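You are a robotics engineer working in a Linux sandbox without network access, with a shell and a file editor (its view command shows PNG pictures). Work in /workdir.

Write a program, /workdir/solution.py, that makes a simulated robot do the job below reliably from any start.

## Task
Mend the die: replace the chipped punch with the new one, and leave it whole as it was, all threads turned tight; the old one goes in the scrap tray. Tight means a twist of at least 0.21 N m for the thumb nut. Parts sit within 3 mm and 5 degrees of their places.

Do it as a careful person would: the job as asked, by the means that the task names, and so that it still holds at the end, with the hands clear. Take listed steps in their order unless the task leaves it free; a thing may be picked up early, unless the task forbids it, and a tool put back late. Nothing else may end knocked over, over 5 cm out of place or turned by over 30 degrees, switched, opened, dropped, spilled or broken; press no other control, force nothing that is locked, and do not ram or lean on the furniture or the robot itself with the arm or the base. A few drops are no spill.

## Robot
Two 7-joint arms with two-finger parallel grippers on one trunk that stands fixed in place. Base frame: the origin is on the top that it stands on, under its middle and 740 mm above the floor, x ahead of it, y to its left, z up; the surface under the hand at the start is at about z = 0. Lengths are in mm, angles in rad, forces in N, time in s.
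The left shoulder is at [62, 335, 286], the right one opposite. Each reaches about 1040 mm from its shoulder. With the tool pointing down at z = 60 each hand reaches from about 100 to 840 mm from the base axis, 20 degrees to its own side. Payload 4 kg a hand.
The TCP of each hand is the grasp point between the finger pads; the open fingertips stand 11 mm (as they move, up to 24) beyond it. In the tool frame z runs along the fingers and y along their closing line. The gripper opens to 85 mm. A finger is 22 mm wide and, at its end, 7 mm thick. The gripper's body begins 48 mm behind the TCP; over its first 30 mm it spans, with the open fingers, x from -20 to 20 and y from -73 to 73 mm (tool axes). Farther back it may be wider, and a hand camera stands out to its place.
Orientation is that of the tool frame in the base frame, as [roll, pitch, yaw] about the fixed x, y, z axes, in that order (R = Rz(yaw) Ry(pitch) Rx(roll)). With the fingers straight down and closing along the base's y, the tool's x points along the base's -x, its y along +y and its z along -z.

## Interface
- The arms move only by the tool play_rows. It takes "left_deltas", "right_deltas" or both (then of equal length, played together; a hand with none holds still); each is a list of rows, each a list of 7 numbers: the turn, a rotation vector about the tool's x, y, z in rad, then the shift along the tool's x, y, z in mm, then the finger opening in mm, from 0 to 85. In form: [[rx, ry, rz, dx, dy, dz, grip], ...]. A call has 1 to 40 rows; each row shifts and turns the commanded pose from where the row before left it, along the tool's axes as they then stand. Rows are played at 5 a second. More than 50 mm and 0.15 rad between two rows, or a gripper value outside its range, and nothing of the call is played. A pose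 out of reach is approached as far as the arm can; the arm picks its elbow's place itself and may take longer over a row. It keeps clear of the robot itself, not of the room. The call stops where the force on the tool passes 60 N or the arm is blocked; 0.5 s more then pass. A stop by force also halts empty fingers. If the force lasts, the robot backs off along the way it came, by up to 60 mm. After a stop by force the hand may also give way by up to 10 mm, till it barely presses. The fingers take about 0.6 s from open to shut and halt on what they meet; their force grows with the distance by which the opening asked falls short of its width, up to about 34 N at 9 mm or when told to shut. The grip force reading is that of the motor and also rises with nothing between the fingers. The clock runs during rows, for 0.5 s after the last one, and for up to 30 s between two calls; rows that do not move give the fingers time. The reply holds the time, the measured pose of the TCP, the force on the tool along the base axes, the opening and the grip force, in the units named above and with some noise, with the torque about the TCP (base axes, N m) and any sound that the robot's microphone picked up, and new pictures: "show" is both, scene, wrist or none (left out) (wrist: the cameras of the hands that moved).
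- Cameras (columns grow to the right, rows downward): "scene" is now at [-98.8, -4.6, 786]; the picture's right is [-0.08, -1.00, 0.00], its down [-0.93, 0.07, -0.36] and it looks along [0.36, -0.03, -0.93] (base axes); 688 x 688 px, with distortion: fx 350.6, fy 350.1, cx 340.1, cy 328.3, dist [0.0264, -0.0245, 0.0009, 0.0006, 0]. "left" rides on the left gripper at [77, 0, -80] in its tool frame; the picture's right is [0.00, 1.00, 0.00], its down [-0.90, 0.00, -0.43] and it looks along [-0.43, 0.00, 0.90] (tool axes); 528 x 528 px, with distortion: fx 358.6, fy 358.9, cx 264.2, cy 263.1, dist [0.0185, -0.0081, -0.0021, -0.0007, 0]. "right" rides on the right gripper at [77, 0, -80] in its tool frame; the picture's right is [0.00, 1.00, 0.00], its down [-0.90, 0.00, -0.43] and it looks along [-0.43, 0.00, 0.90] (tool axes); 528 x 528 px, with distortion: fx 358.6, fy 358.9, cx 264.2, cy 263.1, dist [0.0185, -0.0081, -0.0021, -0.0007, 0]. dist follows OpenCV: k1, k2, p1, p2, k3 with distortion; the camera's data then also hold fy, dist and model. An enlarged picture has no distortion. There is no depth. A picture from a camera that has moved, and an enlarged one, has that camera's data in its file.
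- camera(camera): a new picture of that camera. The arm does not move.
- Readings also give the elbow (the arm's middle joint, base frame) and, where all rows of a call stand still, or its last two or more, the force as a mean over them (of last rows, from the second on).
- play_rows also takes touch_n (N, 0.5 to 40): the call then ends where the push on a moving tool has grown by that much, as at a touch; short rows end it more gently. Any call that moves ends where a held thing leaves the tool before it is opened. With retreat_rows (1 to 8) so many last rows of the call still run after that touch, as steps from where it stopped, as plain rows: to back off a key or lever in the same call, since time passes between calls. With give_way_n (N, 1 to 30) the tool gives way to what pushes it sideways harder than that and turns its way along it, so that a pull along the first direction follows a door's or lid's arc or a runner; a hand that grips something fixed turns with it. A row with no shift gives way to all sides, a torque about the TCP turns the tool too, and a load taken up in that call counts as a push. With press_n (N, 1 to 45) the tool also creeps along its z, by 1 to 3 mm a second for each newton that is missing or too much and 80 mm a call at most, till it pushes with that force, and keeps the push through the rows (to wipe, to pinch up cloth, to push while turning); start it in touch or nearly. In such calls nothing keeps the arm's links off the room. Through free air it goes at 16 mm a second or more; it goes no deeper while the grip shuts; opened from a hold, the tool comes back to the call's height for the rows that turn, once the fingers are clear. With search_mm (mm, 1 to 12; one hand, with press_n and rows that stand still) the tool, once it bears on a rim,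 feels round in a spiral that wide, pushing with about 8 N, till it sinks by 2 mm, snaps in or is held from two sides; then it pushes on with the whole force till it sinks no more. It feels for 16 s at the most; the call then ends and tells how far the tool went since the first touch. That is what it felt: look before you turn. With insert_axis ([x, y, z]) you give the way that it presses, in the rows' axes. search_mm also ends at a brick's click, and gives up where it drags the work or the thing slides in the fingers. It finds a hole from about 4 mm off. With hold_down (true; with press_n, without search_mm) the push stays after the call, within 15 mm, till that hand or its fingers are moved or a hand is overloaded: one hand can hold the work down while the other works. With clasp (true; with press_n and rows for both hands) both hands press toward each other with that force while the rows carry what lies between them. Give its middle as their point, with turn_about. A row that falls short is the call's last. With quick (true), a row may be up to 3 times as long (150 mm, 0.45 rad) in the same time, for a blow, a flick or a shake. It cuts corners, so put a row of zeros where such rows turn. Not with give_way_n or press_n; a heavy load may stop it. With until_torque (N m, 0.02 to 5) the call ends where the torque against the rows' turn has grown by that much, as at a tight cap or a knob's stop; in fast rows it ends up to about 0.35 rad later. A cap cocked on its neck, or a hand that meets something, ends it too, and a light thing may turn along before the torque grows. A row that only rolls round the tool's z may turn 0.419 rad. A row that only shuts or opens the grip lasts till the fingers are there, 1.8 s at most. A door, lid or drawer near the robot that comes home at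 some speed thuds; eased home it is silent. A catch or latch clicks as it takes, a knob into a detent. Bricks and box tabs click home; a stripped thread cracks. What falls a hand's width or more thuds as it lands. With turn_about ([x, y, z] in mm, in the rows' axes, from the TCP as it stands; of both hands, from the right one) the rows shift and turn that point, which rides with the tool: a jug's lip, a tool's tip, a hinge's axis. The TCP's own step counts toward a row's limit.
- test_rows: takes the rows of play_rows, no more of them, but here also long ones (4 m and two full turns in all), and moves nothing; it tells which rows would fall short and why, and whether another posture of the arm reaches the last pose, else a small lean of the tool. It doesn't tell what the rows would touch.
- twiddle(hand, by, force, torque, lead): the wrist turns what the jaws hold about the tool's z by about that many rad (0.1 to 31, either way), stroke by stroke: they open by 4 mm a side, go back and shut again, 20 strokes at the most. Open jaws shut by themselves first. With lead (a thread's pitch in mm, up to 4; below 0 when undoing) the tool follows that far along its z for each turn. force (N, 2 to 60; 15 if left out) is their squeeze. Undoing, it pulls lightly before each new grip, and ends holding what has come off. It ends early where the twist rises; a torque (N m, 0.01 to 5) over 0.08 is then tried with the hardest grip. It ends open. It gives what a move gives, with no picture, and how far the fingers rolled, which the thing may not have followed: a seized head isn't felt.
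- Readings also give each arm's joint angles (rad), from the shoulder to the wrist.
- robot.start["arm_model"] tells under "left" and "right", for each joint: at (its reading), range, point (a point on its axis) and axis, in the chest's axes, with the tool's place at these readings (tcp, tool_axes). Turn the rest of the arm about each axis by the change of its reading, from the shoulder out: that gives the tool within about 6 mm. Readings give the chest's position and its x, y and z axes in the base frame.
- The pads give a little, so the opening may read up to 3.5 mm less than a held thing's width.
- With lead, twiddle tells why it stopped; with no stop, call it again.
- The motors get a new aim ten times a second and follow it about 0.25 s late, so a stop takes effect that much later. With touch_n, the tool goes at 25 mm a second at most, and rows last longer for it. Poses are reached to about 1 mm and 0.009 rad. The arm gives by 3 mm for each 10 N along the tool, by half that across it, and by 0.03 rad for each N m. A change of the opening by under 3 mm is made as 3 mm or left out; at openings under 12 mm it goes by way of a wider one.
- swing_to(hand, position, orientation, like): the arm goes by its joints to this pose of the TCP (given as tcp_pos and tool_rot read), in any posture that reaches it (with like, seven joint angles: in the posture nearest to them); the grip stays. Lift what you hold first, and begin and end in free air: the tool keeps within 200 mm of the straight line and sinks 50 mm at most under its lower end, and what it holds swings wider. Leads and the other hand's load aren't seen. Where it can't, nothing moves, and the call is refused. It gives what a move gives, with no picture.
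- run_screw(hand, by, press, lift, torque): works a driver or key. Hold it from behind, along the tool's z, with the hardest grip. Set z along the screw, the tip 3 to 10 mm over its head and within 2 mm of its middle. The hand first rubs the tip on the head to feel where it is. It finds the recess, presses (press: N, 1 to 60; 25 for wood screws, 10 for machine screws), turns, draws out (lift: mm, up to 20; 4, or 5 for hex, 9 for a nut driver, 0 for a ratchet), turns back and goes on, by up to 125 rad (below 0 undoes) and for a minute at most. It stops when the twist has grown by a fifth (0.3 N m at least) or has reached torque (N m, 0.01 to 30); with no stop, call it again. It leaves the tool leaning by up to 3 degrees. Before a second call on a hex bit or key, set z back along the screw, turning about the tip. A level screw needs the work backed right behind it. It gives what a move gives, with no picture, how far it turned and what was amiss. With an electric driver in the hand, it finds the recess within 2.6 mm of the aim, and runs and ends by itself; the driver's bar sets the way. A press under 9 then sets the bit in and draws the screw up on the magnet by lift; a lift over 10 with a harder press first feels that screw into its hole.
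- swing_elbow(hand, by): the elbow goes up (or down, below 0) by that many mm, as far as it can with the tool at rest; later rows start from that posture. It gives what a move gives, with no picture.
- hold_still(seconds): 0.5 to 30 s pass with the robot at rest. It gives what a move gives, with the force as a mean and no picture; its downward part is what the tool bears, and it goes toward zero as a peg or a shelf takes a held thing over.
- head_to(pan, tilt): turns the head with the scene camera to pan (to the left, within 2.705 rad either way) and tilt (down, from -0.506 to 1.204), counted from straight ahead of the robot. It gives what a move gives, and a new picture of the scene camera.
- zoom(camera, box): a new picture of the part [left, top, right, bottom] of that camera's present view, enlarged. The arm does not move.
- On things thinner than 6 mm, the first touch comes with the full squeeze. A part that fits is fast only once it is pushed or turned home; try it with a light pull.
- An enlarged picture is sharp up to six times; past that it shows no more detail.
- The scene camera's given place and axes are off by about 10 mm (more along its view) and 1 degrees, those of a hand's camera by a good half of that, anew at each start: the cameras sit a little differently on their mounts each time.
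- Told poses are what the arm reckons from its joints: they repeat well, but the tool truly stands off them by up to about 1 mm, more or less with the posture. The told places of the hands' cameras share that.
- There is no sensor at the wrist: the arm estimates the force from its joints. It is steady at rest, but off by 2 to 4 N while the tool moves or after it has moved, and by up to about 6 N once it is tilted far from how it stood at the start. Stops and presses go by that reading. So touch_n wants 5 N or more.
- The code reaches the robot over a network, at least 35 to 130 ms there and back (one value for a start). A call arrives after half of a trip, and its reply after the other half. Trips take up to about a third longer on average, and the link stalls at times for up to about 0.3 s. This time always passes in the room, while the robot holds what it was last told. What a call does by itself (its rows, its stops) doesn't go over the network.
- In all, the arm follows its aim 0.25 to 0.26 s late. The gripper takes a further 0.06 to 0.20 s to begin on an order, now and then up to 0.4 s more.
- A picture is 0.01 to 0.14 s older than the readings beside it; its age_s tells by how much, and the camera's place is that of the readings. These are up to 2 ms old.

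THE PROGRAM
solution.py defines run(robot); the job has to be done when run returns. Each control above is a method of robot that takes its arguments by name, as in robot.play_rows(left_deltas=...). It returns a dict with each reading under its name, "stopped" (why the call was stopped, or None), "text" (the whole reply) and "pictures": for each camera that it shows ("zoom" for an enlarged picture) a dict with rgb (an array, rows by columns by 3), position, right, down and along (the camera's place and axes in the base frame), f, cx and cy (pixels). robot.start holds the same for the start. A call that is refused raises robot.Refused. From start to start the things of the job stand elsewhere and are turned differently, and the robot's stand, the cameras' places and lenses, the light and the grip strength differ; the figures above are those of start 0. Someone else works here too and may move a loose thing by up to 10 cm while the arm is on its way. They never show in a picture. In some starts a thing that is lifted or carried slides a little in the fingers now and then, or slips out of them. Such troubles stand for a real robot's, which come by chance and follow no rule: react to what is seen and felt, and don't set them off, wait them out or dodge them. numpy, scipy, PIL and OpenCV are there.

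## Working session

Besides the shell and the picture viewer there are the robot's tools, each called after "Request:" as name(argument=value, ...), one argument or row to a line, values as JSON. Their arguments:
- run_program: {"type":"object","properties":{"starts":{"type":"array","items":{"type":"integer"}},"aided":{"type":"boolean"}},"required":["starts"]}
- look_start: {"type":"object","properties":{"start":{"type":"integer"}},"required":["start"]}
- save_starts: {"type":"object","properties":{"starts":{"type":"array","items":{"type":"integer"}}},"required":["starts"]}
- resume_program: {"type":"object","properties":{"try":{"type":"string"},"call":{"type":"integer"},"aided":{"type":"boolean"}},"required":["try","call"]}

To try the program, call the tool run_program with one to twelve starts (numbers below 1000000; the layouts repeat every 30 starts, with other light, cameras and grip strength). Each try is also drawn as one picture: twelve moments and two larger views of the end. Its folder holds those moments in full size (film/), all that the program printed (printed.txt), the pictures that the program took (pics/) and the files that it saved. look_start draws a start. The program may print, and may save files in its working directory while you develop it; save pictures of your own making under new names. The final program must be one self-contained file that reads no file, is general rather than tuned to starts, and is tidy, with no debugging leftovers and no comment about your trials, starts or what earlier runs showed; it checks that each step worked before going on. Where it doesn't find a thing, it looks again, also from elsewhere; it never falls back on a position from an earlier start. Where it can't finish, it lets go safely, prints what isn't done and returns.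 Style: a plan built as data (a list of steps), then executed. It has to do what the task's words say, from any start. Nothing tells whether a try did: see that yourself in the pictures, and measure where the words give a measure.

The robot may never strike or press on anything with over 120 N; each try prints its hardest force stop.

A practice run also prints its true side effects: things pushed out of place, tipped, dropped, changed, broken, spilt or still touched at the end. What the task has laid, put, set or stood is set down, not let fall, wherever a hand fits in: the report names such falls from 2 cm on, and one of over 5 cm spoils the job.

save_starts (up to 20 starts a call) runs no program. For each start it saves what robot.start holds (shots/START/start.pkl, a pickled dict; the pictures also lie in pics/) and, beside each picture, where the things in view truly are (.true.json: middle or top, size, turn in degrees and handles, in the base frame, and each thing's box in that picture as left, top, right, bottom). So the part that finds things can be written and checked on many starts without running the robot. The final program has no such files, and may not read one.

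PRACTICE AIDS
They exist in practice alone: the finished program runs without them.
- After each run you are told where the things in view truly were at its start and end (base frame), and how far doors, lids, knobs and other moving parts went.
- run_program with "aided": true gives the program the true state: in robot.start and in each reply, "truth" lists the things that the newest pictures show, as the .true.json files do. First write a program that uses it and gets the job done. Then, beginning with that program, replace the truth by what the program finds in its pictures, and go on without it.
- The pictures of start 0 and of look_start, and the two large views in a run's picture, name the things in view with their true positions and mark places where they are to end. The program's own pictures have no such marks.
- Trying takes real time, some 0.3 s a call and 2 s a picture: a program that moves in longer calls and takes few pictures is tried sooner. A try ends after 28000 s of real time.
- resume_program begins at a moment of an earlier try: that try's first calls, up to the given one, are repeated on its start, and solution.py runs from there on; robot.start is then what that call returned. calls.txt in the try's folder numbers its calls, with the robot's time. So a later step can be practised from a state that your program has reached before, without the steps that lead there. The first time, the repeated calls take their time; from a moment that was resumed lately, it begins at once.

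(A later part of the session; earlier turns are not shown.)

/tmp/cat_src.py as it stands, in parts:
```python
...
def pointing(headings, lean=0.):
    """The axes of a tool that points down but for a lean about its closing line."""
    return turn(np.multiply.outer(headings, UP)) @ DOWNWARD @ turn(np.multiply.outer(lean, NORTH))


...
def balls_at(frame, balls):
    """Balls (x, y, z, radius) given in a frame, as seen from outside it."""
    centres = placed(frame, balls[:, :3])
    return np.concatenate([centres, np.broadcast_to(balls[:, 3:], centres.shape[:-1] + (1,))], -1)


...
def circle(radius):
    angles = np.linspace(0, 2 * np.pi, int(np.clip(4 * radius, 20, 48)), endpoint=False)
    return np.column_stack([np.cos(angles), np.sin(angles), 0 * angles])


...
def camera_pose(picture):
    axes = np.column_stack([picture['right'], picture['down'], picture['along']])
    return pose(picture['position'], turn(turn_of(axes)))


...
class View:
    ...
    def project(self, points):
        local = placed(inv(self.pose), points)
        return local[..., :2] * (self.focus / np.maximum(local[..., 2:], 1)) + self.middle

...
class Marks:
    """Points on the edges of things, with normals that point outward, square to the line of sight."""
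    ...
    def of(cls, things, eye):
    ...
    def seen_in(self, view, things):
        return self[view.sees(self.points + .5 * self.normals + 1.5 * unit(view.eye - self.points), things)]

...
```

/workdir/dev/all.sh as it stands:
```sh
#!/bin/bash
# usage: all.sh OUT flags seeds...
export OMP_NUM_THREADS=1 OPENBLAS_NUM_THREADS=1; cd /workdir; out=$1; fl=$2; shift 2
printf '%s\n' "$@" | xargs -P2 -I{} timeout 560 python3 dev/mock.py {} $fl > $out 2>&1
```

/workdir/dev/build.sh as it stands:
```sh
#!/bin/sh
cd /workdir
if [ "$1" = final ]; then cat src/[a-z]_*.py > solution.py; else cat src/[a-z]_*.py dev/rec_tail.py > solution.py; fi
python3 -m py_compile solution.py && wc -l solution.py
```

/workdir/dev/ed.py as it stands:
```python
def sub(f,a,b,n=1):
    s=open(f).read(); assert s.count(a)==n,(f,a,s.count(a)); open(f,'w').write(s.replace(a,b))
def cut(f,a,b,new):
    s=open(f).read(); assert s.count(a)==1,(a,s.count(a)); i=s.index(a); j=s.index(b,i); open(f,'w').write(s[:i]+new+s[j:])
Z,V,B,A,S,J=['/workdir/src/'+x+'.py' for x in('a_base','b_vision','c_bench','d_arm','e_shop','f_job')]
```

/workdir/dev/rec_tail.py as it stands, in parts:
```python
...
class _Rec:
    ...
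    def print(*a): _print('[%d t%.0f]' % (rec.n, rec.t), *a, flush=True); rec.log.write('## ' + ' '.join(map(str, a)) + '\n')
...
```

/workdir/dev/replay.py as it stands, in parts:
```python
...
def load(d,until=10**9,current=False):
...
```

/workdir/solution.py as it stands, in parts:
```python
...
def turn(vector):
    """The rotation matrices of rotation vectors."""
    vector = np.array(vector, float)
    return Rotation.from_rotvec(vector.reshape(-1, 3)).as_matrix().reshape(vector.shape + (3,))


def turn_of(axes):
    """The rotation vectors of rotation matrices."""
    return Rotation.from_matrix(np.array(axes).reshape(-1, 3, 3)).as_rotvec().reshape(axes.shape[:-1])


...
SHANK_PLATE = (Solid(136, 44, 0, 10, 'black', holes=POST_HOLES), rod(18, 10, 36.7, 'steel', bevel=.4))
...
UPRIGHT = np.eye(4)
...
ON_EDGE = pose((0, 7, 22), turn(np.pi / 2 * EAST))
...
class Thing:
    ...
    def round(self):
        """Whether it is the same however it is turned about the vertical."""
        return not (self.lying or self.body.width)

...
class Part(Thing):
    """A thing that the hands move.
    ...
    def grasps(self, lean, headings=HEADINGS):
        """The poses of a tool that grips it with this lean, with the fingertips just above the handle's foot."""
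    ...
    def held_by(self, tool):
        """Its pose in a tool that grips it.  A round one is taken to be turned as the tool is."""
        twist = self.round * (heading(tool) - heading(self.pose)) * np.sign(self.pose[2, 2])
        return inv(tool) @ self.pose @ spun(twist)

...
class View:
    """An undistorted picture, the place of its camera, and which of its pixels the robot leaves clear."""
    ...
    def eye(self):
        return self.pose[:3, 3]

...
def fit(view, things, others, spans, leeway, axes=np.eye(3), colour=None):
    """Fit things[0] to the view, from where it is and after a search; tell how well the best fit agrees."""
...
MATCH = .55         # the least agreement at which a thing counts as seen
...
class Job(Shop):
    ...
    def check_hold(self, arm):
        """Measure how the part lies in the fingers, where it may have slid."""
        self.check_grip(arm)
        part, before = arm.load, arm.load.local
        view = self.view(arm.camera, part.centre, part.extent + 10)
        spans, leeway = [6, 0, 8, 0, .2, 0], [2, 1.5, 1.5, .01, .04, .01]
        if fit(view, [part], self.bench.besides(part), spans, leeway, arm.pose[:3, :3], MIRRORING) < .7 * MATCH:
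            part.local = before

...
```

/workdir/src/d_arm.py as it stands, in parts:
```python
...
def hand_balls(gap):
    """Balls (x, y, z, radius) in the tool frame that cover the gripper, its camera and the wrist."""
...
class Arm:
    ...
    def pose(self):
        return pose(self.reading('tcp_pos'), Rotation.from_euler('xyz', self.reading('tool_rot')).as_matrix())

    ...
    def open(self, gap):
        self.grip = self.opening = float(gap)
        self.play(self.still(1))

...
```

```bash
cd /workdir; grep -n "^def hand_balls" -A22 src/*.py | cut -d- -f3- | cut -c1-150; grep -n "def balls" -A10 src/d_arm.py; grep -n "^MATCH" src/*.py
cat > dev/t30.py <<'E'
import sys,glob,json,time,numpy as np,cv2
sys.path.insert(0,'/workdir'); from solution import *
import solution as S
from PIL import Image
def pics(run):
    fs=sorted(glob.glob(f'runs/{run}/pics/*_zoom.json'),key=lambda f:int(f.split('/')[-1].split('_')[0]))
    calls=[int(l.split()[0]) for l in open(f'runs/{run}/calls.txt') if l.split()[-1]=='zoom']
    return dict(zip(calls,fs))
MOUNT=pose((77,0,-80),turn(turn_of(np.column_stack([[0,1,0],[-.9,0,-.43],[-.43,0,.9]]))))
class Cam:
    doubt=1; correction=np.eye(4)
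    def told(s,p): return MOUNT
def view(f,gap):
    j=json.load(open(f)); j['rgb']=np.array(Image.open(f[:-4]+'png').convert('RGB'))
    return View(j,Cam(),hand_balls(gap))
def show(p): return np.round(p[:3,3],1), np.round(np.degrees(turn_of(p[:3,:3]@base[:3,:3].T)),1)
for spec in sys.argv[1:]:
    run,ns=spec.split(':'); P=pics(run); ns=list(map(int,ns.split(',')))
    part=Part('shank plate', SHANK_PLATE, (0, 0, 88), 33, (UPRIGHT, ON_EDGE), SHANK_PLATE[1]); part.found=True
    part.local=part.held_by(part.grasps(0.)[0]); base=part.local
    vs=[view(P[n],18) for n in ns]
    print(run,'first',fit(vs[0],[part],[],[6,6,8,0,0,0],[5,5,5,.01,.01,.01],colour='other'),show(part.local))
    start=part.local
    for name,spans,lee in (('old',[6,0,8,0,.2,0],[2,1.5,1.5,.01,.04,.01]),('lee',[6,0,8,0,.2,0],[2,1.5,1.5,.01,.04,.08]),('both',[6,0,8,0,.2,.15],[2,1.5,1.5,.01,.04,.08])):
        part.local=start; print(name)
        for n,v in zip(ns,vs):
            before=part.local; t=time.time(); sc=fit(v,[part],[],spans,lee,colour='other')
            print('  ',n,round(sc,2),*show(part.local),round(time.time()-t,1))
            if sc<.7*MATCH: part.local=before
E
OMP_NUM_THREADS=1 python3 dev/t30.py 032_start279:253,265,267,271,277,285,287,291,298,306,308 032_start286:263,273,275,282,288,296,298
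```

```text
src/d_arm.py:13:def hand_balls(gap):
    """Balls (x, y, z, radius) in the tool frame that cover the gripper, its camera and the wrist."""
    tip, half, balls = fingertip(gap), gap / 2, []
    for side in (-1, 1):
        balls += [(x, side * (half + out), tip - 1.5, 1.5) for x in (-10, 10) for out in (1, 6)]
        balls += [(x, side * (half + 4), tip - back, 4.5) for x in (-7, 0, 7) for back in (4.5, 12, 20)]
        balls += [(x, side * (half + out), tip - back, radius) for x in (-5, 5)
                  for out, back, radius in ((8, 29, 8.5), (15, 39, 10))]
        balls += [(0, side * (half + 19), tip - 53, 16), (0, side * (half / 2 + 36), -50, 18),
                  (0, side * 47, -72, 23), (0, side * (half / 2 + 10), -44, 15), (-36, side * 7, -104, 21)]
    balls += [(58, y, -149, 21) for y in (-29, 0, 29)]
    balls += [(0, 0, -70, 23), (80, 0, -91, 23), (50, 0, -118, 20), (0, 0, -112, 42)]
    return np.array(balls + [(0, 0, z, 47) for z in (-150, -190, -230, -270)])


def hand_on(opening, girth):
    """The balls of a hand that shuts from this opening on something of this girth, or lets go of it."""
    return np.vstack([hand_balls(opening), hand_balls(girth)])


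def hand_closing(opening):
    """The balls of a hand that shuts from this opening on whatever it meets, and gives way to the ground."""
    return np.vstack([hand_balls(gap) - (0, 0, max(fingertip(gap) - fingertip(opening - 7), 0), 0)
119:    def balls(self, angles, carried):
120-        """Balls that cover the arm's links and what is given in the tool's frame."""
121-        tool, points, _ = self.forward(angles)
122-        shoulder, elbow, wrist = (points[..., joint, None, :] for joint in (1, 3, 5))
123-        centres = np.concatenate([shoulder + (elbow - shoulder) * np.linspace(0, 1, 9)[:, None],
124-                                  elbow + (wrist - elbow) * np.linspace(0, 1, 7)[1:, None]], -2)
125-        links = np.concatenate([centres, np.full(centres.shape[:-1] + (1,), 54.)], -1)
126-        return np.concatenate([links, balls_at(tool, carried)], -2)
127-
128-    def slack(self, angles):
129-        """How far each joint is from its ends, and the elbow and the wrist from being straight, beyond a margin."""
--
198:    def balls(self):
199-        links = self.chain.balls(self.angles, np.zeros((0, 4)))
200-        return np.vstack([links, balls_at(self.pose, hand_balls(self.reading('finger_gap')))])
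201-
202-    def shape(self):
203-        """The arm as obstacles to the other one."""
204-        tool, points, _ = self.chain.forward(self.angles)
205-        things = [Thing('hand', (rod(220, -190, 30), rod(110, -360, -190)), tool, doubt=10)]
206-        for start, end in (points[[1, 3]], points[[3, 5]]):
207-            frame = pose(start, axes_along(end - start))
208-            things.append(Thing('link', (rod(116, 30, norm(end - start) + 50),), frame, doubt=5))
src/c_bench.py:9:MATCH = .55         # the least agreement at which a thing counts as seen
032_start279 first 0.0 (array([ 1. , -0.8, 36.5]), array([-0. , -0.1, -0.1]))
old
   253 0.0 [ 0.8 -0.8 36.6] [-0.  -0.2 -0.1] 0.1
   265 0.0 [ 0.8 -0.6 36.8] [ 0.1  0.1 -0. ] 0.1
   267 0.0 [ 2.  -0.8 36.7] [ 0.  -0.1 -0.1] 0.1
   271 0.0 [ 2.9 -0.8 36.4] [ 0.   1.1 -0.2] 0.1
   277 0.0 [ 2.2 -0.9 36.5] [ 0.   0.1 -0.2] 0.1
   285 0.0 [ 2.1 -0.8 37. ] [ 0.   0.8 -0.1] 0.1
   287 0.0 [ 3.2 -1.  36.6] [ 0.   1.6 -0.3] 0.1
   291 0.0 [ 2.4 -1.  36.5] [ 0.1  0.6 -0.2] 0.1
   298 0.0 [ 1.2 -1.1 37. ] [-0.1 -0.2 -0.1] 0.1
   306 0.0 [ 2.  -1.1 36.8] [ 0.   0.1 -0.2] 0.1
   308 0.0 [ 1.5 -1.  36.8] [ 0.  -0.2 -0.3] 0.1
lee
   253 0.0 [ 0.8 -0.7 36.6] [-0.  -0.2 -0.7] 0.1
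   265 0.0 [ 0.8 -0.6 36.7] [ 0.1  0.1 -0. ] 0.1
   267 0.0 [ 2.8 -0.8 36.4] [ 0.   0.4 -0.3] 0.1
   271 0.0 [ 2.8 -0.4 36.4] [-0.   1.  -0.8] 0.1
   277 0.0 [ 1.9 -0.6 36.8] [-0.1  0.  -2. ] 0.1
   285 0.0 [ 2.4 -0.9 36.7] [ 0.   0.7 -0.1] 0.1
   287 0.0 [ 3.2 -0.6 36.5] [ 0.   1.3 -1.2] 0.1
   291 0.0 [ 2.6 -1.  36.2] [ 0.1  0.6 -0.3] 0.1
   298 0.0 [ 1.8 -0.9 36.9] [-0.  -0.1  0.5] 0.1
   306 0.0 [ 2.1 -1.2 36.7] [ 0.   0.  -0.3] 0.1
   308 0.0 [ 1.7 -1.2 36.7] [-0.  -0.3 -0.4] 0.1
both
   253 0.0 [ 0.8 -0.7 36.6] [-0.  -0.2 -0.7] 0.9
   265 0.0 [ 0.8 -0.6 36.7] [ 0.1  0.1 -0. ] 0.9
   267 0.0 [ 2.8 -0.8 36.4] [ 0.   0.4 -0.3] 0.7
   271 0.0 [ 2.8 -0.4 36.4] [-0.   1.  -0.8] 0.8
   277 0.0 [ 1.9 -0.6 36.8] [-0.1  0.  -2. ] 0.8
   285 0.0 [ 2.4 -0.9 36.7] [ 0.   0.7 -0.1] 0.8
   287 0.0 [ 3.2 -0.6 36.5] [ 0.   1.3 -1.2] 1.0
   291 0.0 [ 2.6 -1.  36.2] [ 0.1  0.6 -0.3] 0.9
   298 0.0 [ 1.8 -0.9 36.9] [-0.  -0.1  0.5] 0.8
   306 0.0 [ 2.1 -1.2 36.7] [ 0.   0.  -0.3] 0.9
   308 0.0 [ 1.7 -1.2 36.7] [-0.  -0.3 -0.4] 1.1
032_start286 first 0.0 (array([ 1.3,  2.1, 36.1]), array([ 0.1,  0.6, -0.2]))
old
   263 0.0 [ 1.4  3.  36. ] [ 0.3  0.8 -0.7] 0.1
   273 0.0 [ 2.   2.3 37.3] [ 0.2  0.4 -0.4] 0.1
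   275 0.0 [ 0.1  0.8 35.4] [ 0.1 -0.1 -0.5] 0.1
   282 0.0 [ 0.8  1.  35.8] [ 0.1  0.9 -0.3] 0.1
   288 0.0 [ 0.6  1.6 35.8] [-0.   0.2 -0.2] 0.1
   296 0.0 [ 0.9  1.3 35.4] [ 0.  -0.1 -0.3] 0.1
   298 0.0 [ 0.6  1.  35.7] [ 0.1  0.7 -0.4] 0.1
lee
   263 0.0 [ 1.4  3.3 35.9] [ 0.2  0.9 -1.5] 0.1
   273 0.0 [ 2.   2.4 37.3] [ 0.2  0.5 -0.8] 0.1
   275 0.0 [-0.   0.9 35.7] [ 0.1 -0.1 -0.8] 0.1
   282 0.0 [ 0.2  1.  35.8] [ 0.1  0.1 -1.1] 0.1
   288 0.0 [ 0.8  1.2 35.7] [0.1 0.7 0. ] 0.1
   296 0.0 [ 0.8  1.4 35.4] [ 0.  -0.2  0. ] 0.1
   298 0.0 [ 0.2  1.  36. ] [ 0.1  0.7 -1.1] 0.1
both
   263 0.0 [ 1.4  3.3 35.9] [ 0.2  0.9 -1.5] 1.0
   273 0.0 [ 2.   2.4 37.3] [ 0.2  0.5 -0.8] 1.0
   275 0.0 [-0.   0.9 35.7] [ 0.1 -0.1 -0.8] 0.9
   282 0.0 [ 0.2  1.  35.8] [ 0.1  0.1 -1.1] 0.9
   288 0.0 [ 0.8  1.2 35.7] [0.1 0.7 0. ] 1.0
   296 0.0 [ 0.8  1.4 35.4] [ 0.  -0.2  0. ] 0.9
   298 0.0 [ 0.2  1.  36. ] [ 0.1  0.7 -1.1] 1.0
```

Request:
save_starts(
  starts=[279,286],
)

```text
shots/279: start.pkl, pics/000_scene.true.json, pics/000_right.true.json, pics/000_left.true.json
shots/286: start.pkl, pics/000_scene.true.json, pics/000_right.true.json, pics/000_left.true.json
```

```bash
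cd /workdir; python3 - <<'E'
import re
s=open('dev/t30.py').read()
s=s.replace("    part=Part(","""    import pickle; st=pickle.load(open(f'shots/{run[-3:]}/start.pkl','rb'))
    from scipy.spatial.transform import Rotation as Ro
    MOUNT=inv(pose(st['left_tcp_pos'],Ro.from_euler('xyz',st['left_tool_rot']).as_matrix()))@camera_pose(st['pictures']['left']); print(MOUNT.round(2))
    part=Part(""",1)
s=s.replace("[6,6,8,0,0,0],[5,5,5,.01,.01,.01]","[12,12,12,0,0,0],[5,5,5,.01,.01,.01]")
open('dev/t30.py','w').write(s)
E
OMP_NUM_THREADS=1 python3 dev/t30.py 032_start279:253,265,267,271,277,285,287,291,298,306,308 032_start286:263,273,275,282,288,296,298
```

```text
[[  0.    -0.9   -0.43  77.24]
 [  1.     0.     0.     0.62]
 [ -0.    -0.43   0.9  -79.36]
 [  0.     0.     0.     1.  ]]
032_start279 first 0.0 (array([-1.4,  0. , 37.7]), array([-0. ,  0.1, -0.1]))
old
   253 0.0 [-1.7  0.1 37.4] [-0.1 -0.7 -0.2] 0.1
   265 0.0 [-0.4 -0.1 38.8] [-0.   0.3 -0.1] 0.1
   267 0.0 [-3.1  0.5 37. ] [-0.  -0.6 -0. ] 0.1
   271 0.0 [-3.3  0.5 37. ] [-0.  -0.1 -0. ] 0.1
   277 0.0 [-3.   0.6 36.7] [-0.  -1.2 -0.1] 0.1
   285 0.0 [-1.5  0.8 37.5] [-0.   2.6 -0.1] 0.1
   287 0.0 [-2.9  0.5 36.9] [-0.  -0.9 -0. ] 0.1
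   291 0.0 [-2.9  0.4 36.8] [ 0.1  0.6 -0.1] 0.1
   298 0.0 [-2.7  0.  36.7] [ 0.  -0.4 -0.1] 0.1
   306 0.0 [-2.2  0.5 37.3] [-0.   0.9 -0.1] 0.1
   308 0.0 [-2.5  0.4 36.9] [-0.  -0.3 -0.1] 0.1
lee
   253 0.0 [-2.3 -0.5 38.1] [-0.  -1.4 -0.8] 0.1
   265 0.0 [-0.4 -0.  38.6] [-0.1  0.2  0. ] 0.1
   267 0.0 [-3.   0.5 37.1] [-0.  -0.   0.3] 0.1
   271 0.0 [-3.2  0.5 37.2] [0.  0.3 0.2] 0.1
   277 0.0 [-3.4  0.5 37.1] [-0.  -0.5 -1.3] 0.1
   285 0.0 [-1.8  0.8 37.7] [-0.   2.5 -0.1] 0.1
   287 0.0 [-2.9  0.5 36.8] [-0.  -0.8  0.1] 0.1
   291 0.0 [-2.9  0.5 36.7] [-0.   0.6  0. ] 0.1
   298 0.0 [-2.9 -0.  36.9] [-0.  -0.4 -0.1] 0.1
   306 0.0 [-2.1  0.6 37.2] [-0.   0.9 -0.1] 0.1
   308 0.0 [-2.7  0.5 37. ] [-0.  -0.3 -0. ] 0.1
both
   253 0.0 [-2.3 -0.5 38.1] [-0.  -1.4 -0.8] 1.3
   265 0.0 [-0.4 -0.  38.6] [-0.1  0.2  0. ] 1.1
   267 0.0 [-3.   0.5 37.1] [-0.  -0.   0.3] 1.2
   271 0.0 [-3.2  0.5 37.2] [0.  0.3 0.2] 1.2
   277 0.0 [-3.4  0.5 37.1] [-0.  -0.5 -1.3] 1.2
   285 0.0 [-1.8  0.8 37.7] [-0.   2.5 -0.1] 1.2
   287 0.0 [-2.9  0.5 36.8] [-0.  -0.8  0.1] 1.2
   291 0.0 [-2.9  0.5 36.7] [-0.   0.6  0. ] 1.1
   298 0.0 [-2.9 -0.  36.9] [-0.  -0.4 -0.1] 0.8
   306 0.0 [-2.1  0.6 37.2] [-0.   0.9 -0.1] 1.2
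   308 0.0 [-2.7  0.5 37. ] [-0.  -0.3 -0. ] 1.2
[[  0.    -0.9   -0.43  76.8 ]
 [  1.     0.    -0.    -0.98]
 [  0.    -0.43   0.9  -78.9 ]
 [  0.     0.     0.     1.  ]]
032_start286 first 0.0 (array([ 1.1,  1.1, 37.2]), array([ 0.1,  0.6, -0.1]))
old
   263 0.0 [ 1.4  1.7 36.5] [ 0.1  1.2 -0.6] 0.1
   273 0.0 [ 1.7  1.2 38.6] [ 0.1  0.3 -0.2] 0.1
   275 0.0 [ 0.2  0.4 36.4] [ 0.1 -0.2 -0.3] 0.1
   282 0.0 [ 0.5  0.2 36.9] [ 0.1  0.9 -0.4] 0.1
   288 0.0 [ 0.6  0.6 36.6] [ 0.1  0.2 -0.2] 0.1
   296 0.0 [ 0.7  0.5 36.3] [ 0.  -0.1 -0.2] 0.1
   298 0.0 [ 0.5  0.3 36.8] [ 0.1  0.5 -0.4] 0.1
lee
   263 0.0 [ 1.1  2.2 36.9] [ 0.2  0.8 -1.5] 0.1
   273 0.0 [ 1.7  1.2 38.6] [ 0.1  0.3 -0.4] 0.1
   275 0.0 [-0.3  0.1 36.9] [ 0.1 -0.2 -1.1] 0.1
   282 0.0 [-0.2 -0.  37. ] [ 0.1  0.3 -1.1] 0.1
   288 0.0 [ 0.4  0.6 36.7] [ 0.   0.2 -0.3] 0.1
   296 0.0 [ 0.9  0.6 36.7] [ 0.1  0.8 -0.4] 0.1
   298 0.0 [ 0.1 -0.1 36.9] [ 0.1  0.7 -1. ] 0.1
both
   263 0.0 [ 1.1  2.2 36.9] [ 0.2  0.8 -1.5] 1.0
   273 0.0 [ 1.7  1.2 38.6] [ 0.1  0.3 -0.4] 1.0
   275 0.0 [-0.3  0.1 36.9] [ 0.1 -0.2 -1.1] 0.9
   282 0.0 [-0.2 -0.  37. ] [ 0.1  0.3 -1.1] 0.9
   288 0.0 [ 0.4  0.6 36.7] [ 0.   0.2 -0.3] 0.9
   296 0.0 [ 0.9  0.6 36.7] [ 0.1  0.8 -0.4] 1.0
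   298 0.0 [ 0.1 -0.1 36.9] [ 0.1  0.7 -1. ] 0.9
```

```bash
cd /workdir; python3 - <<'E'
s=open('dev/t30.py').read()
s=s.replace("    start=part.local\n","""    start=part.local
    m=Marks.of([part],vs[0].eye); im=vs[0].rgb[...,::-1].astype(np.uint8).copy(); im[~vs[0].clear]//=2; ms=m.seen_in(vs[0],[part]); print(len(m),len(ms))
    for p in vs[0].project(m.points): cv2.circle(im,tuple(int(x) for x in p),1,(0,0,255),-1)
    cv2.imwrite('/tmp/o.png',im); sys.exit()
""",1)
open('/tmp/t31.py','w').write(s)
E
OMP_NUM_THREADS=1 python3 /tmp/t31.py 032_start279:253
```

```text
[[  0.    -0.9   -0.43  77.24]
 [  1.     0.     0.     0.62]
 [ -0.    -0.43   0.9  -79.36]
 [  0.     0.     0.     1.  ]]
032_start279 first 0.0 (array([-1.4,  0. , 37.7]), array([-0. ,  0.1, -0.1]))
162 130
```

View /tmp/o.png

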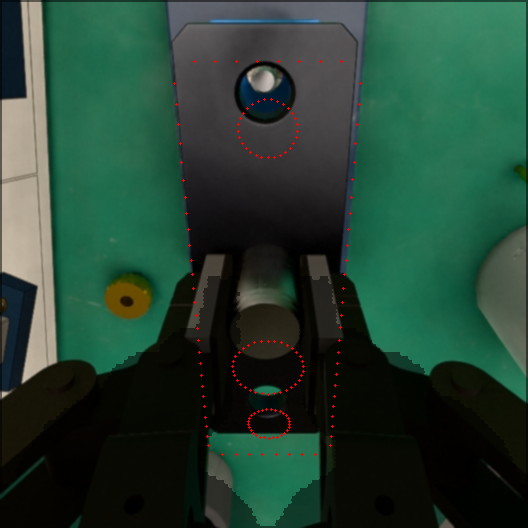

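```bash
cd /workdir; python3 - <<'E'
s=open('dev/t30.py').read()
s=s.replace("    print(run,'first',fit(vs[0],[part],[],[12,12,12,0,0,0],[5,5,5,.01,.01,.01],colour='other'),show(part.local))\n",
"""    best=[]
    for x in range(-15,16,5):
      for z in (-6,0,6):
        part.local=pose((x,0,z))@base; best.append((fit(vs[0],[part],[],[4,4,4,0,0,0],[5,5,5,.01,.02,.01],colour='other'),part.local))
    sc,part.local=max(best,key=lambda e:e[0]); print(run,'first',sc,show(part.local),base[:3,3])
""",1)
open('dev/t30.py','w').write(s)
E
OMP_NUM_THREADS=1 python3 dev/t30.py 032_start279:253,265,267,271,277,285,287,291,298,306,308 032_start286:263,273,275,282,288,296,298
```

```text
[[  0.    -0.9   -0.43  77.24]
 [  1.     0.     0.     0.62]
 [ -0.    -0.43   0.9  -79.36]
 [  0.     0.     0.     1.  ]]
032_start279 first 0.0 (array([-15.4,  -0.1,  35.8]), array([-0. , -0.4, -0.1])) [ 0.     0.    37.187]
old
   253 0.0 [-15.3  -0.1  36.5] [-0.  -0.9 -0. ] 0.1
   265 0.0 [-14.4   0.3  36.7] [-0.1 -0.5 -0. ] 0.1
   267 0.0 [-14.6   0.1  35.8] [-0.1 -0.  -0.2] 0.1
   271 0.0 [-14.7   0.1  36. ] [-0.1 -0.3 -0.3] 0.1
   277 0.0 [-15.9   0.7  34.8] [-0.   0.2 -0.2] 0.1
   285 0.0 [-15.1  -0.2  35.9] [-0.  -1.1 -0. ] 0.1
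   287 0.0 [-14.8  -0.   35.5] [-0.1 -0.7 -0.2] 0.1
   291 0.0 [-15.   -0.1  35.6] [-0.1 -0.6 -0.2] 0.1
   298 0.0 [-15.4   0.7  35.3] [-0.1  0.5 -0.2] 0.1
   306 0.0 [-14.6  -0.5  35.6] [-0.1  0.2 -0. ] 0.1
   308 0.0 [-16.3  -0.1  35.2] [-0.1 -0.8 -0.2] 0.1
lee
   253 0.0 [-15.3  -0.1  36.4] [-0. -1. -0.] 0.1
   265 0.0 [-14.4   0.3  36.7] [-0.  -0.5  0.1] 0.1
   267 0.0 [-14.7   0.   35.8] [ 0.  -0.   0.1] 0.1
   271 0.0 [-14.8   0.1  36. ] [-0.  -0.3 -0.3] 0.1
   277 0.0 [-16.    0.8  35.1] [0.  0.8 0.5] 0.1
   285 0.0 [-15.   -0.2  35.8] [-0.  -1.   0.1] 0.1
   287 0.0 [-14.9  -0.1  35.7] [-0.1 -0.9 -0.4] 0.1
   291 0.0 [-15.1  -0.1  35.7] [-0.1 -0.8 -0.3] 0.1
   298 0.0 [-15.4   0.4  35. ] [-0.   0.8  0. ] 0.1
   306 0.0 [-14.9  -0.3  36.2] [-0.1  0.5  0.7] 0.1
   308 0.0 [-16.4   0.2  35.2] [-0.  -0.7  0.1] 0.1
both
   253 0.0 [-15.3  -0.1  36.4] [-0. -1. -0.] 1.0
   265 0.0 [-14.4   0.3  36.7] [-0.  -0.5  0.1] 0.9
   267 0.0 [-14.7   0.   35.8] [ 0.  -0.   0.1] 0.8
   271 0.0 [-14.8   0.1  36. ] [-0.  -0.3 -0.3] 0.9
   277 0.0 [-16.    0.8  35.1] [0.  0.8 0.5] 0.9
   285 0.0 [-15.   -0.2  35.8] [-0.  -1.   0.1] 0.9
   287 0.0 [-14.9  -0.1  35.7] [-0.1 -0.9 -0.4] 0.9
   291 0.0 [-15.1  -0.1  35.7] [-0.1 -0.8 -0.3] 1.0
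   298 0.0 [-15.4   0.4  35. ] [-0.   0.8  0. ] 0.9
   306 0.0 [-14.9  -0.3  36.2] [-0.1  0.5  0.7] 0.9
   308 0.0 [-16.4   0.2  35.2] [-0.  -0.7  0.1] 0.9
[[  0.    -0.9   -0.43  76.8 ]
 [  1.     0.    -0.    -0.98]
 [  0.    -0.43   0.9  -78.9 ]
 [  0.     0.     0.     1.  ]]
032_start286 first 0.0 (array([-15.3,   1.1,  32.9]), array([ 0. ,  0.1, -0.2])) [ 0.     0.    37.187]
old
   263 0.0 [-15.4   1.3  33.1] [ 0.1  0.1 -0.4] 0.1
   273 0.0 [-13.7  -0.   33.8] [-0.1  1.3 -0.4] 0.1
   275 0.0 [-14.4   1.4  33.6] [ 0.1  0.3 -0.1] 0.1
   282 0.0 [-16.    1.5  32.2] [ 0.1 -1.6 -0.2] 0.1
   288 0.0 [-14.9   1.7  32.5] [ 0.  -1.7 -0.3] 0.1
   296 0.0 [-14.7   1.1  33.4] [ 0.1 -0.7 -0.2] 0.1
   298 0.0 [-13.5   1.3  33.3] [ 0.1  0.6 -0.2] 0.1
lee
   263 0.0 [-16.    1.6  33.3] [ 0.1  0.4 -0.8] 0.1
   273 0.0 [-14.4   1.   33.5] [ 0.   1.3 -2.1] 0.1
   275 0.0 [-14.1   1.2  33.7] [0.1 0.7 0.1] 0.1
   282 0.0 [-16.6   1.2  31.8] [ 0.  -0.6  0.2] 0.1
   288 0.0 [-15.    1.8  32.6] [ 0.  -1.7 -0.7] 0.1
   296 0.0 [-14.7   1.3  33.2] [ 0.1 -0.9 -0.7] 0.1
   298 0.0 [-13.5   1.3  33.3] [ 0.1  0.6 -0.2] 0.1
both
   263 0.0 [-16.    1.6  33.3] [ 0.1  0.4 -0.8] 1.0
   273 0.0 [-14.4   1.   33.5] [ 0.   1.3 -2.1] 0.9
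   275 0.0 [-14.1   1.2  33.7] [0.1 0.7 0.1] 0.9
   282 0.0 [-16.6   1.2  31.8] [ 0.  -0.6  0.2] 0.8
   288 0.0 [-15.    1.8  32.6] [ 0.  -1.7 -0.7] 0.9
   296 0.0 [-14.7   1.3  33.2] [ 0.1 -0.9 -0.7] 0.9
   298 0.0 [-13.5   1.3  33.3] [ 0.1  0.6 -0.2] 0.9
```

```bash
cd /workdir; python3 - <<'E'
s=open('dev/t30.py').read()
s=s.replace("def told(s,p): return MOUNT","def told(s,p): return TOOL@MOUNT").replace("hand_balls(gap))","balls_at(TOOL,hand_balls(gap)))")
s=s.replace("class Cam:","TOOL=pose((0,0,200),pointing(0.))\nclass Hand: pose=TOOL; known=True\nclass Cam:")
s=s.replace("base=part.local\n","base=part.local; part.carrier=Hand\n").replace("colour='other')","axes=TOOL[:3,:3],colour='other')").replace("; print(MOUNT.round(2))","")
open('dev/t30.py','w').write(s)
E
OMP_NUM_THREADS=1 python3 dev/t30.py 032_start279:253,265,267,271,277,285,287,291,298,306,308 032_start286:263,273,275,282,288,296,298
```

```text
032_start279 first 0.9160315871131864 (array([ 6.6, -0.9, 41.1]), array([ 0. , -0.5,  0.1])) [ 0.     0.    37.187]
old
   253 0.92 [ 6.6 -0.8 41. ] [-0.  -0.6  0. ] 0.1
   265 0.7 [ 4.1 -1.4 49.8] [ 0.5 -3.4 -0.9] 0.1
   267 0.39 [ 4.3 -1.9 50.2] [ 0.5 -4.6 -1. ] 0.1
   271 0.43 [ 4.8 -1.8 51.5] [ 0.9 -3.6 -1.3] 0.1
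   277 0.4 [ 4.6 -1.6 52.1] [ 1.  -3.4 -1.6] 0.1
   285 0.44 [ 4.3 -1.6 52.5] [ 1.1 -3.6 -2. ] 0.1
   287 0.6 [ 4.2 -1.8 52.8] [ 1.3 -3.4 -2.6] 0.1
   291 0.6 [ 3.4 -1.9 52.9] [ 1.6 -4.7 -3.1] 0.1
   298 0.74 [ 3.9 -1.9 53.2] [ 1.7 -3.1 -4. ] 0.1
   306 0.88 [ 3.9 -1.8 53.3] [ 1.6 -2.9 -5. ] 0.1
   308 0.97 [ 4.1 -1.3 53.2] [ 1.3 -2.9 -6.1] 0.1
lee
   253 0.92 [ 6.7 -0.8 41. ] [-0.  -0.6  0. ] 0.1
   265 0.95 [ 4.2 -0.9 49.7] [-0.  -3.3 -3.1] 0.1
   267 0.97 [ 4.1 -0.9 52.8] [ 0.  -3.2 -5.9] 0.1
   271 0.97 [ 3.7 -0.9 53.1] [ 0.1 -3.8 -5.9] 0.1
   277 0.97 [ 4. -1. 53.] [ 0.2 -3.4 -5.9] 0.1
   285 0.97 [ 4.  -0.9 53. ] [ 0.2 -3.3 -6.1] 0.1
   287 0.97 [ 4. -1. 53.] [ 0.3 -3.4 -6.1] 0.1
   291 0.97 [ 3.4 -1.  53. ] [ 0.4 -4.6 -6.2] 0.1
   298 0.97 [ 4.2 -1.1 53.1] [ 0.3 -2.9 -6.5] 0.1
   306 0.95 [ 4.2 -1.1 52.9] [ 0.5 -2.8 -6.3] 0.1
   308 0.97 [ 4.2 -1.1 53.1] [ 0.5 -2.8 -6.3] 0.1
both
   253 0.92 [ 6.7 -0.8 41. ] [-0.  -0.6  0. ] 0.9
   265 0.95 [ 4.3 -0.9 49.7] [ 0.  -3.3 -3.1] 0.9
   267 0.97 [ 4.1 -0.9 52.8] [ 0.  -3.2 -5.8] 0.9
   271 0.97 [ 3.7 -0.9 53.1] [ 0.1 -3.8 -5.9] 0.7
   277 0.97 [ 4. -1. 53.] [ 0.2 -3.4 -5.9] 0.8
   285 0.97 [ 4.  -0.9 53. ] [ 0.2 -3.3 -6.1] 0.8
   287 0.97 [ 4. -1. 53.] [ 0.3 -3.4 -6.1] 0.8
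   291 0.97 [ 3.4 -1.  53. ] [ 0.4 -4.6 -6.2] 0.9
   298 0.97 [ 4.2 -1.1 53.1] [ 0.3 -2.9 -6.5] 0.9
   306 0.95 [ 4.2 -1.1 52.9] [ 0.5 -2.8 -6.3] 0.8
   308 0.97 [ 4.2 -1.1 53.1] [ 0.5 -2.8 -6.3] 0.8
032_start286 first 0.9627892750376298 (array([-4. ,  3.1, 41.7]), array([ 0.2,  0.1, -0.5])) [ 0.     0.    37.187]
old
   263 0.96 [-4.   3.1 41.6] [ 0.3  0.1 -0.7] 0.1
   273 0.96 [-3.8  3.  44.9] [ 0.4  0.1 -1.6] 0.1
   275 0.35 [-2.8  2.9 47.2] [ 0.6  0.2 -1.7] 0.1
   282 0.35 [-2.9  2.9 46.3] [ 0.5 -0.8 -1.7] 0.1
   288 0.36 [-3.   2.9 46.2] [ 0.6 -1.1 -1.6] 0.1
   296 0.36 [-3.   3.  46.2] [ 0.6 -1.2 -1.7] 0.1
   298 0.34 [-2.9  3.  46.5] [ 0.5 -0.6 -1.7] 0.1
lee
   263 0.96 [-4.   3.2 41.6] [ 0.2  0.1 -1. ] 0.1
   273 0.94 [-3.9  3.1 44.7] [ 0.3 -0.3 -1.9] 0.1
   275 1.0 [-3.6  3.  48.1] [ 0.3  0.2 -5.9] 0.1
   282 0.98 [-3.3  3.  48.1] [ 0.4  0.8 -6.1] 0.1
   288 1.0 [-3.8  3.  48.4] [ 0.4  0.4 -6.2] 0.1
   296 0.94 [-3.8  3.1 48.4] [ 0.4  0.4 -6.2] 0.1
   298 0.97 [-3.4  3.  48.1] [ 0.4  0.4 -6.2] 0.1
both
   263 0.96 [-4.   3.2 41.6] [ 0.2  0.1 -1. ] 0.9
   273 0.94 [-3.9  3.1 44.7] [ 0.3 -0.3 -1.9] 0.9
   275 1.0 [-3.6  3.  48.2] [ 0.3  0.2 -5.9] 1.0
   282 0.98 [-3.3  3.  48.1] [ 0.3  0.7 -6.1] 0.8
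   288 0.98 [-3.8  3.  48.4] [ 0.4  0.4 -6.2] 0.9
   296 0.92 [-3.8  3.1 48.5] [ 0.3  0.4 -6.2] 0.8
   298 0.97 [-3.4  3.  48.1] [ 0.4  0.4 -6.2] 0.7
```

```bash
cd /workdir; cat > dev/mont2.py <<'E'
import sys,glob,json,numpy as np,cv2
tiles=[]
for spec in sys.argv[1:]:
    run,a,b=spec.split(':'); a,b=int(a),int(b)
    fs=sorted(glob.glob(f'runs/{run}/pics/*_zoom.json'),key=lambda f:int(f.split('/')[-1].split('_')[0]))
    calls=[int(l.split()[0]) for l in open(f'runs/{run}/calls.txt') if l.split()[-1]=='zoom']
    for c,f in zip(calls,fs):
        if a<=c<=b:
            t=cv2.resize(cv2.imread(f[:-4]+'png'),(150,150),interpolation=cv2.INTER_AREA)
            cv2.putText(t,str(c),(2,12),0,.45,(0,255,255),1); tiles.append(t)
while len(tiles)%10: tiles.append(np.zeros_like(tiles[0]))
cv2.imwrite('/tmp/mont.png',np.vstack([np.hstack(tiles[i:i+10]) for i in range(0,len(tiles),10)]))
E
python3 dev/mont2.py 032_start282:90:175 032_start282:445:660; cp /tmp/mont.png /tmp/mont1.png; python3 dev/mont2.py 032_start281:255:360 032_start285:480:600
```

```text
(no output)
```

View /tmp/mont1.png

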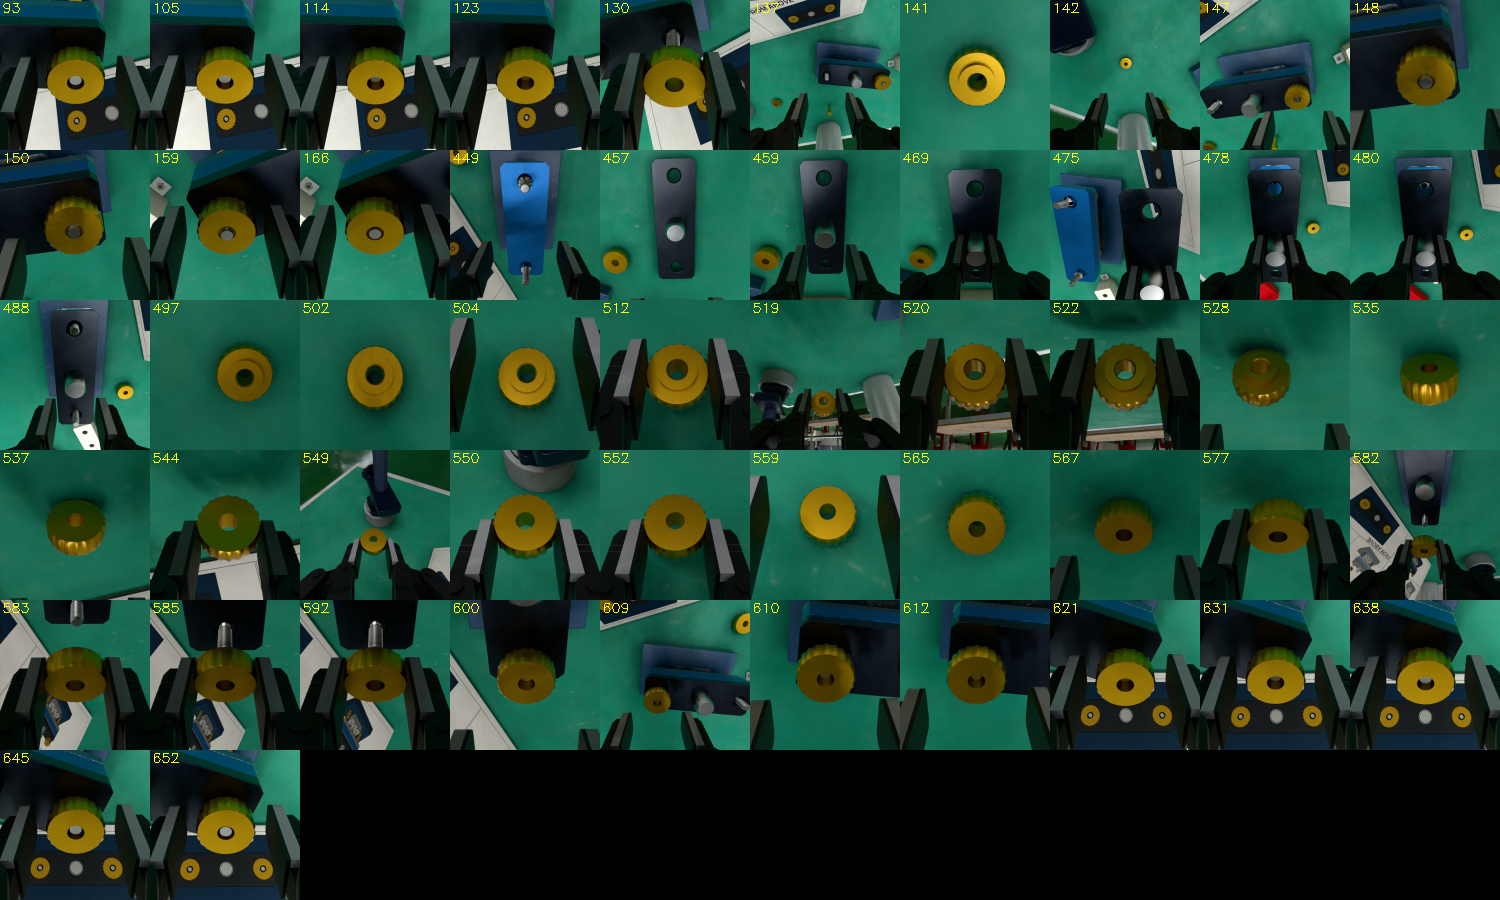

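View /tmp/mont.png

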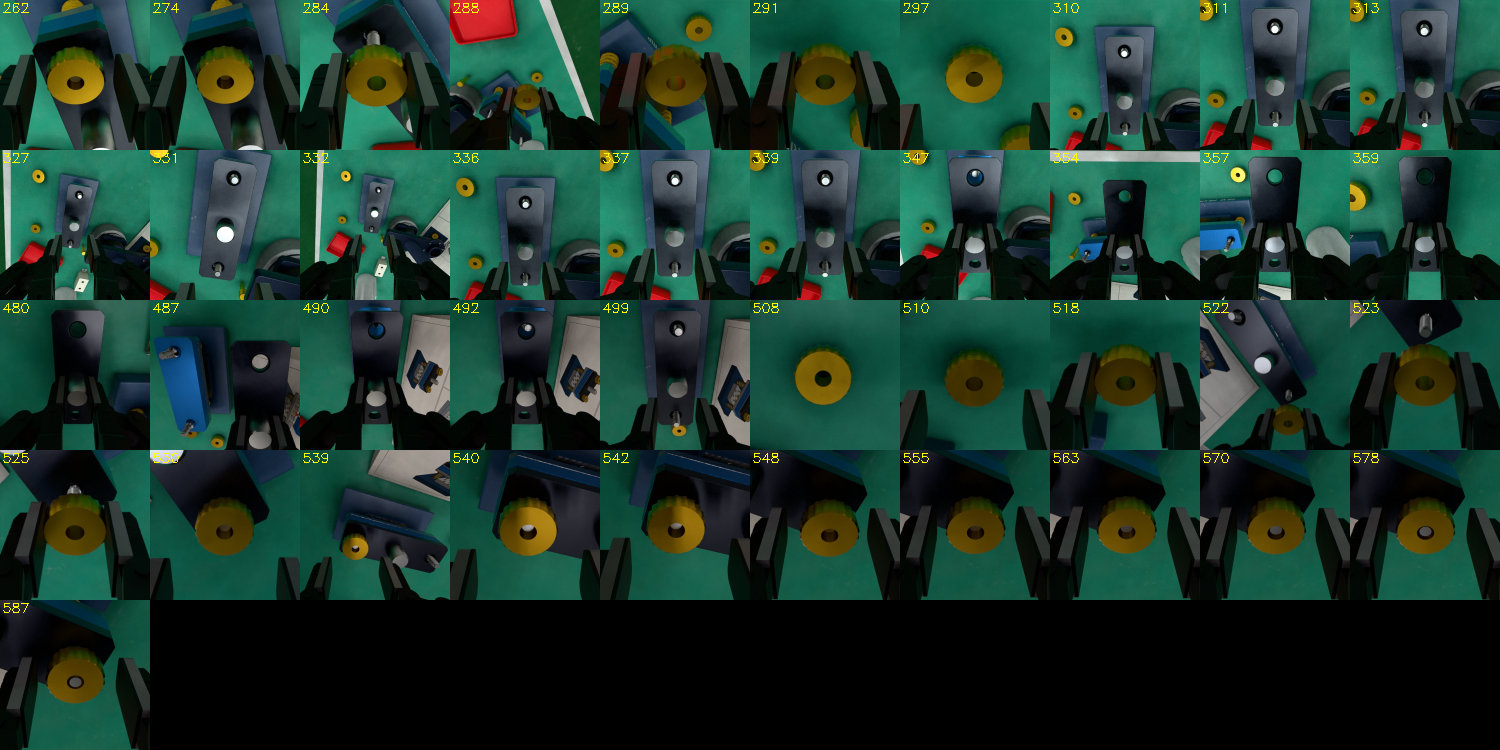

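```bash
cd /workdir; python3 - <<'E'
s=open('dev/t30.py').read()
s=s.replace("f'shots/{run[-3:]}/start.pkl'","'shots/279/start.pkl'")
s=s.replace("(('old',[6,0,8,0,.2,0],[2,1.5,1.5,.01,.04,.01]),('lee',[6,0,8,0,.2,0],[2,1.5,1.5,.01,.04,.08]),('both',[6,0,8,0,.2,.15],[2,1.5,1.5,.01,.04,.08]))",
"(('old',[6,0,8,0,.2,0],[2,1.5,1.5,.01,.04,.01]),('lee',[6,0,14,0,.2,0],[2,1.5,1.5,.01,.04,.08]),('both',[6,0,14,0,.2,.15],[2,1.5,1.5,.01,.04,.08]))")
s=s.replace("print('  ',n,round(sc,2),*show(part.local),round(time.time()-t,1))","print('  ',name,n,round(sc,2),*show(part.local),round(time.time()-t,1))").replace("; print(name)","").replace("zip(ns,vs):","list(zip(ns,vs))[1:]:")
open('dev/t30.py','w').write(s)
E
OMP_NUM_THREADS=1 python3 dev/t30.py 032_start279:253,267 032_start279:253,298 032_start286:263,275 032_start281:347,357,359 032_start282:469,478,480 032_start285:480,490,492 | cut -c1-110
```

```text
032_start279 first 0.9160315871131864 (array([ 6.6, -0.9, 41.1]), array([ 0. , -0.5,  0.1])) [ 0.     0.    37
   old 267 0.32 [ 6.4 -1.2 50.4] [ 0.  -2.5 -0. ] 0.1
   lee 267 0.97 [ 3.8 -0.8 53.3] [-0.  -3.3 -5.8] 0.1
   both 267 0.97 [ 3.6 -0.8 53.5] [ 0.  -3.4 -5.8] 0.7
032_start279 first 0.9160315871131864 (array([ 6.6, -0.9, 41.1]), array([ 0. , -0.5,  0.1])) [ 0.     0.    37
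   old 298 0.3 [ 3.4 -1.3 47.9] [ 0.1 -8.5  0. ] 0.1
   lee 298 0.97 [ 4.2 -1.  53.1] [ 0.1 -2.8 -6.2] 0.1
   both 298 0.98 [ 3.6 -1.1 53.8] [ 0.3 -3.  -6.6] 0.7
032_start286 first 0.9627145162137515 (array([-3.2,  5. , 41.4]), array([ 0.2,  0.3, -0.5])) [ 0.     0.    37
   old 275 0.32 [-3.4  3.9 40.6] [ 0.2  0.1 -0.6] 0.1
   lee 275 0.62 [-4.3  3.6 38.2] [  0.1 -10.8  -3.2] 0.1
   both 275 1.0 [-2.7  5.  47.7] [ 0.2  0.4 -6. ] 0.7
032_start281 first 0.9638695588373066 (array([ 4.8,  0.3, 41.5]), array([-0.1,  0.4, -0. ])) [ 0.     0.    37
   old 357 0.96 [ 4.8  0.3 41.5] [-0.1  0.5  0.2] 0.1
   old 359 0.96 [ 5.3  0.3 41.1] [-0.1  0.6  0.2] 0.1
   lee 357 0.96 [ 4.8  0.3 41.5] [-0.1  0.5  0.3] 0.1
   lee 359 0.96 [ 5.3  0.3 41. ] [-0.1  0.6  0.3] 0.1
   both 357 0.96 [ 4.8  0.3 41.5] [-0.1  0.5  0.3] 0.7
   both 359 0.96 [ 5.3  0.3 41. ] [-0.1  0.6  0.3] 0.8
032_start282 first 0.8981035206954905 (array([ 2. ,  2.5, 29.4]), array([ 0.1, -0.1, -0.5])) [ 0.     0.    37
   old 478 0.97 [ 2.5  2.7 29. ] [-0.1  0.1 -0.9] 0.2
   old 480 0.98 [ 2.5  2.8 29. ] [-0.2  0.1 -0.9] 0.1
   lee 478 0.97 [ 2.5  2.8 29. ] [-0.1  0.  -1. ] 0.1
   lee 480 0.98 [ 2.5  2.8 29. ] [-0.2  0.1 -1. ] 0.1
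   both 478 0.97 [ 2.5  2.8 29. ] [-0.1  0.  -1. ] 0.9
   both 480 0.98 [ 2.5  2.8 29. ] [-0.2  0.1 -1. ] 0.8
032_start285 first 0.8979466005443091 (array([ 1.3,  6.4, 38.5]), array([-0.2,  0.3, -0. ])) [ 0.     0.    37
   old 490 0.95 [ 1.4  6.4 38.3] [-0.3  0.4 -0.1] 0.1
   old 492 0.92 [ 1.1  6.4 38.5] [-0.3  0.3 -0.1] 0.1
   lee 490 0.93 [ 1.4  6.4 38.3] [-0.3  0.4 -0.1] 0.1
   lee 492 0.94 [ 1.1  6.4 38.5] [-0.3  0.3 -0.1] 0.1
   both 490 0.93 [ 1.4  6.4 38.3] [-0.3  0.4 -0.1] 0.6
   both 492 0.94 [ 1.1  6.4 38.5] [-0.3  0.3 -0.1] 0.8
```

```bash
cd /workdir; python3 - <<'E'
exec(open('dev/ed.py').read())
sub(J,'"""Measure how the part lies in the fingers, where it may have slid."""','"""Measure how the part lies in the fingers, where it may have slid and, if it is a plate, turned."""')
sub(J,"        spans, leeway = [6, 0, 8, 0, .2, 0], [2, 1.5, 1.5, .01, .04, .01]\n",
"        slide, twist = (14, .15) if part.body.width else (8, 0)\n        spans, leeway = [6, 0, slide, 0, .2, twist], [2, 1.5, 1.5, .01, .04, .01 + twist / 2]\n")
E
dev/build.sh final; python3 -m pyflakes solution.py; python3 - <<'E'
import ast,re,collections
s=open('/workdir/solution.py').read(); t=ast.parse(s)
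words=collections.Counter(re.findall(r'[A-Za-z_]\w*',s))
names=[n.name for n in ast.walk(t) if isinstance(n,(ast.FunctionDef,ast.ClassDef))]
names+=[x.id for n in t.body if isinstance(n,ast.Assign) for tg in n.targets for x in ast.walk(tg) if isinstance(x,ast.Name)]
names+=[(a.asname or a.name) for n in t.body if isinstance(n,(ast.Import,ast.ImportFrom)) for a in n.names]
print('unused',[n for n in names if words[n]<2 and not n.startswith('__')])
E
grep -n -i "open(\|pickle\|truth\|debug\|trial\|start [0-9]\|earlier" solution.py | grep -v "arm.open\|TRIAL" ; sed -n 1,28p solution.py; dev/build.sh; time dev/all.sh /tmp/m.txt -t2 17 21; cut -c1-700 /tmp/m.txt
```

```text
2158 solution.py
unused ['run']
1406:    def open(self, gap):
"""Mend a die: swap its chipped punch for the new one and put it together again.

The things of the job are modelled as stacks of simple solids.  The same models are matched to
the pictures, tell what hides what, and are the obstacles round which the arms' paths are planned.
Lengths are in mm, angles in rad, and poses are 4 x 4 matrices in the base frame.
"""
import contextlib
import itertools
import re
from collections import Counter
from dataclasses import dataclass

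import cv2
import numpy as np
from numpy.linalg import inv, norm
from scipy.spatial.transform import Rotation


class Mishap(Exception):
    """Something did not go as planned; the step may be tried again."""


class NoWay(Mishap):
    """An arm cannot get where it should."""


# --------------------------------------------------------------------------------------- poses

2194 solution.py
21 ok [] t 1243 real 112 {'zoom': 139, 'swing': 103, 'test': 64, 'play': 424} [] []
17 ok [] t 1406 real 149 {'zoom': 165, 'swing': 89, 'test': 67, 'play': 547} [(406, 'lands second nut z-1.0 at [ 216. -232.]'), (1044, 'touch bench')] [('the left arm was stopped: the held thing left', 1)]
python3.13: No module named pyflakes

real	2m30.084s
user	4m14.923s
sys	0m0.817s
```

```bash
cd /workdir; dev/build.sh final; cp solution.py old/solution_v12.py; cp -r src old/src_v12; tail -n 2 solution.py
```

```text
2158 solution.py
            return
    print('The die is mended.')
```

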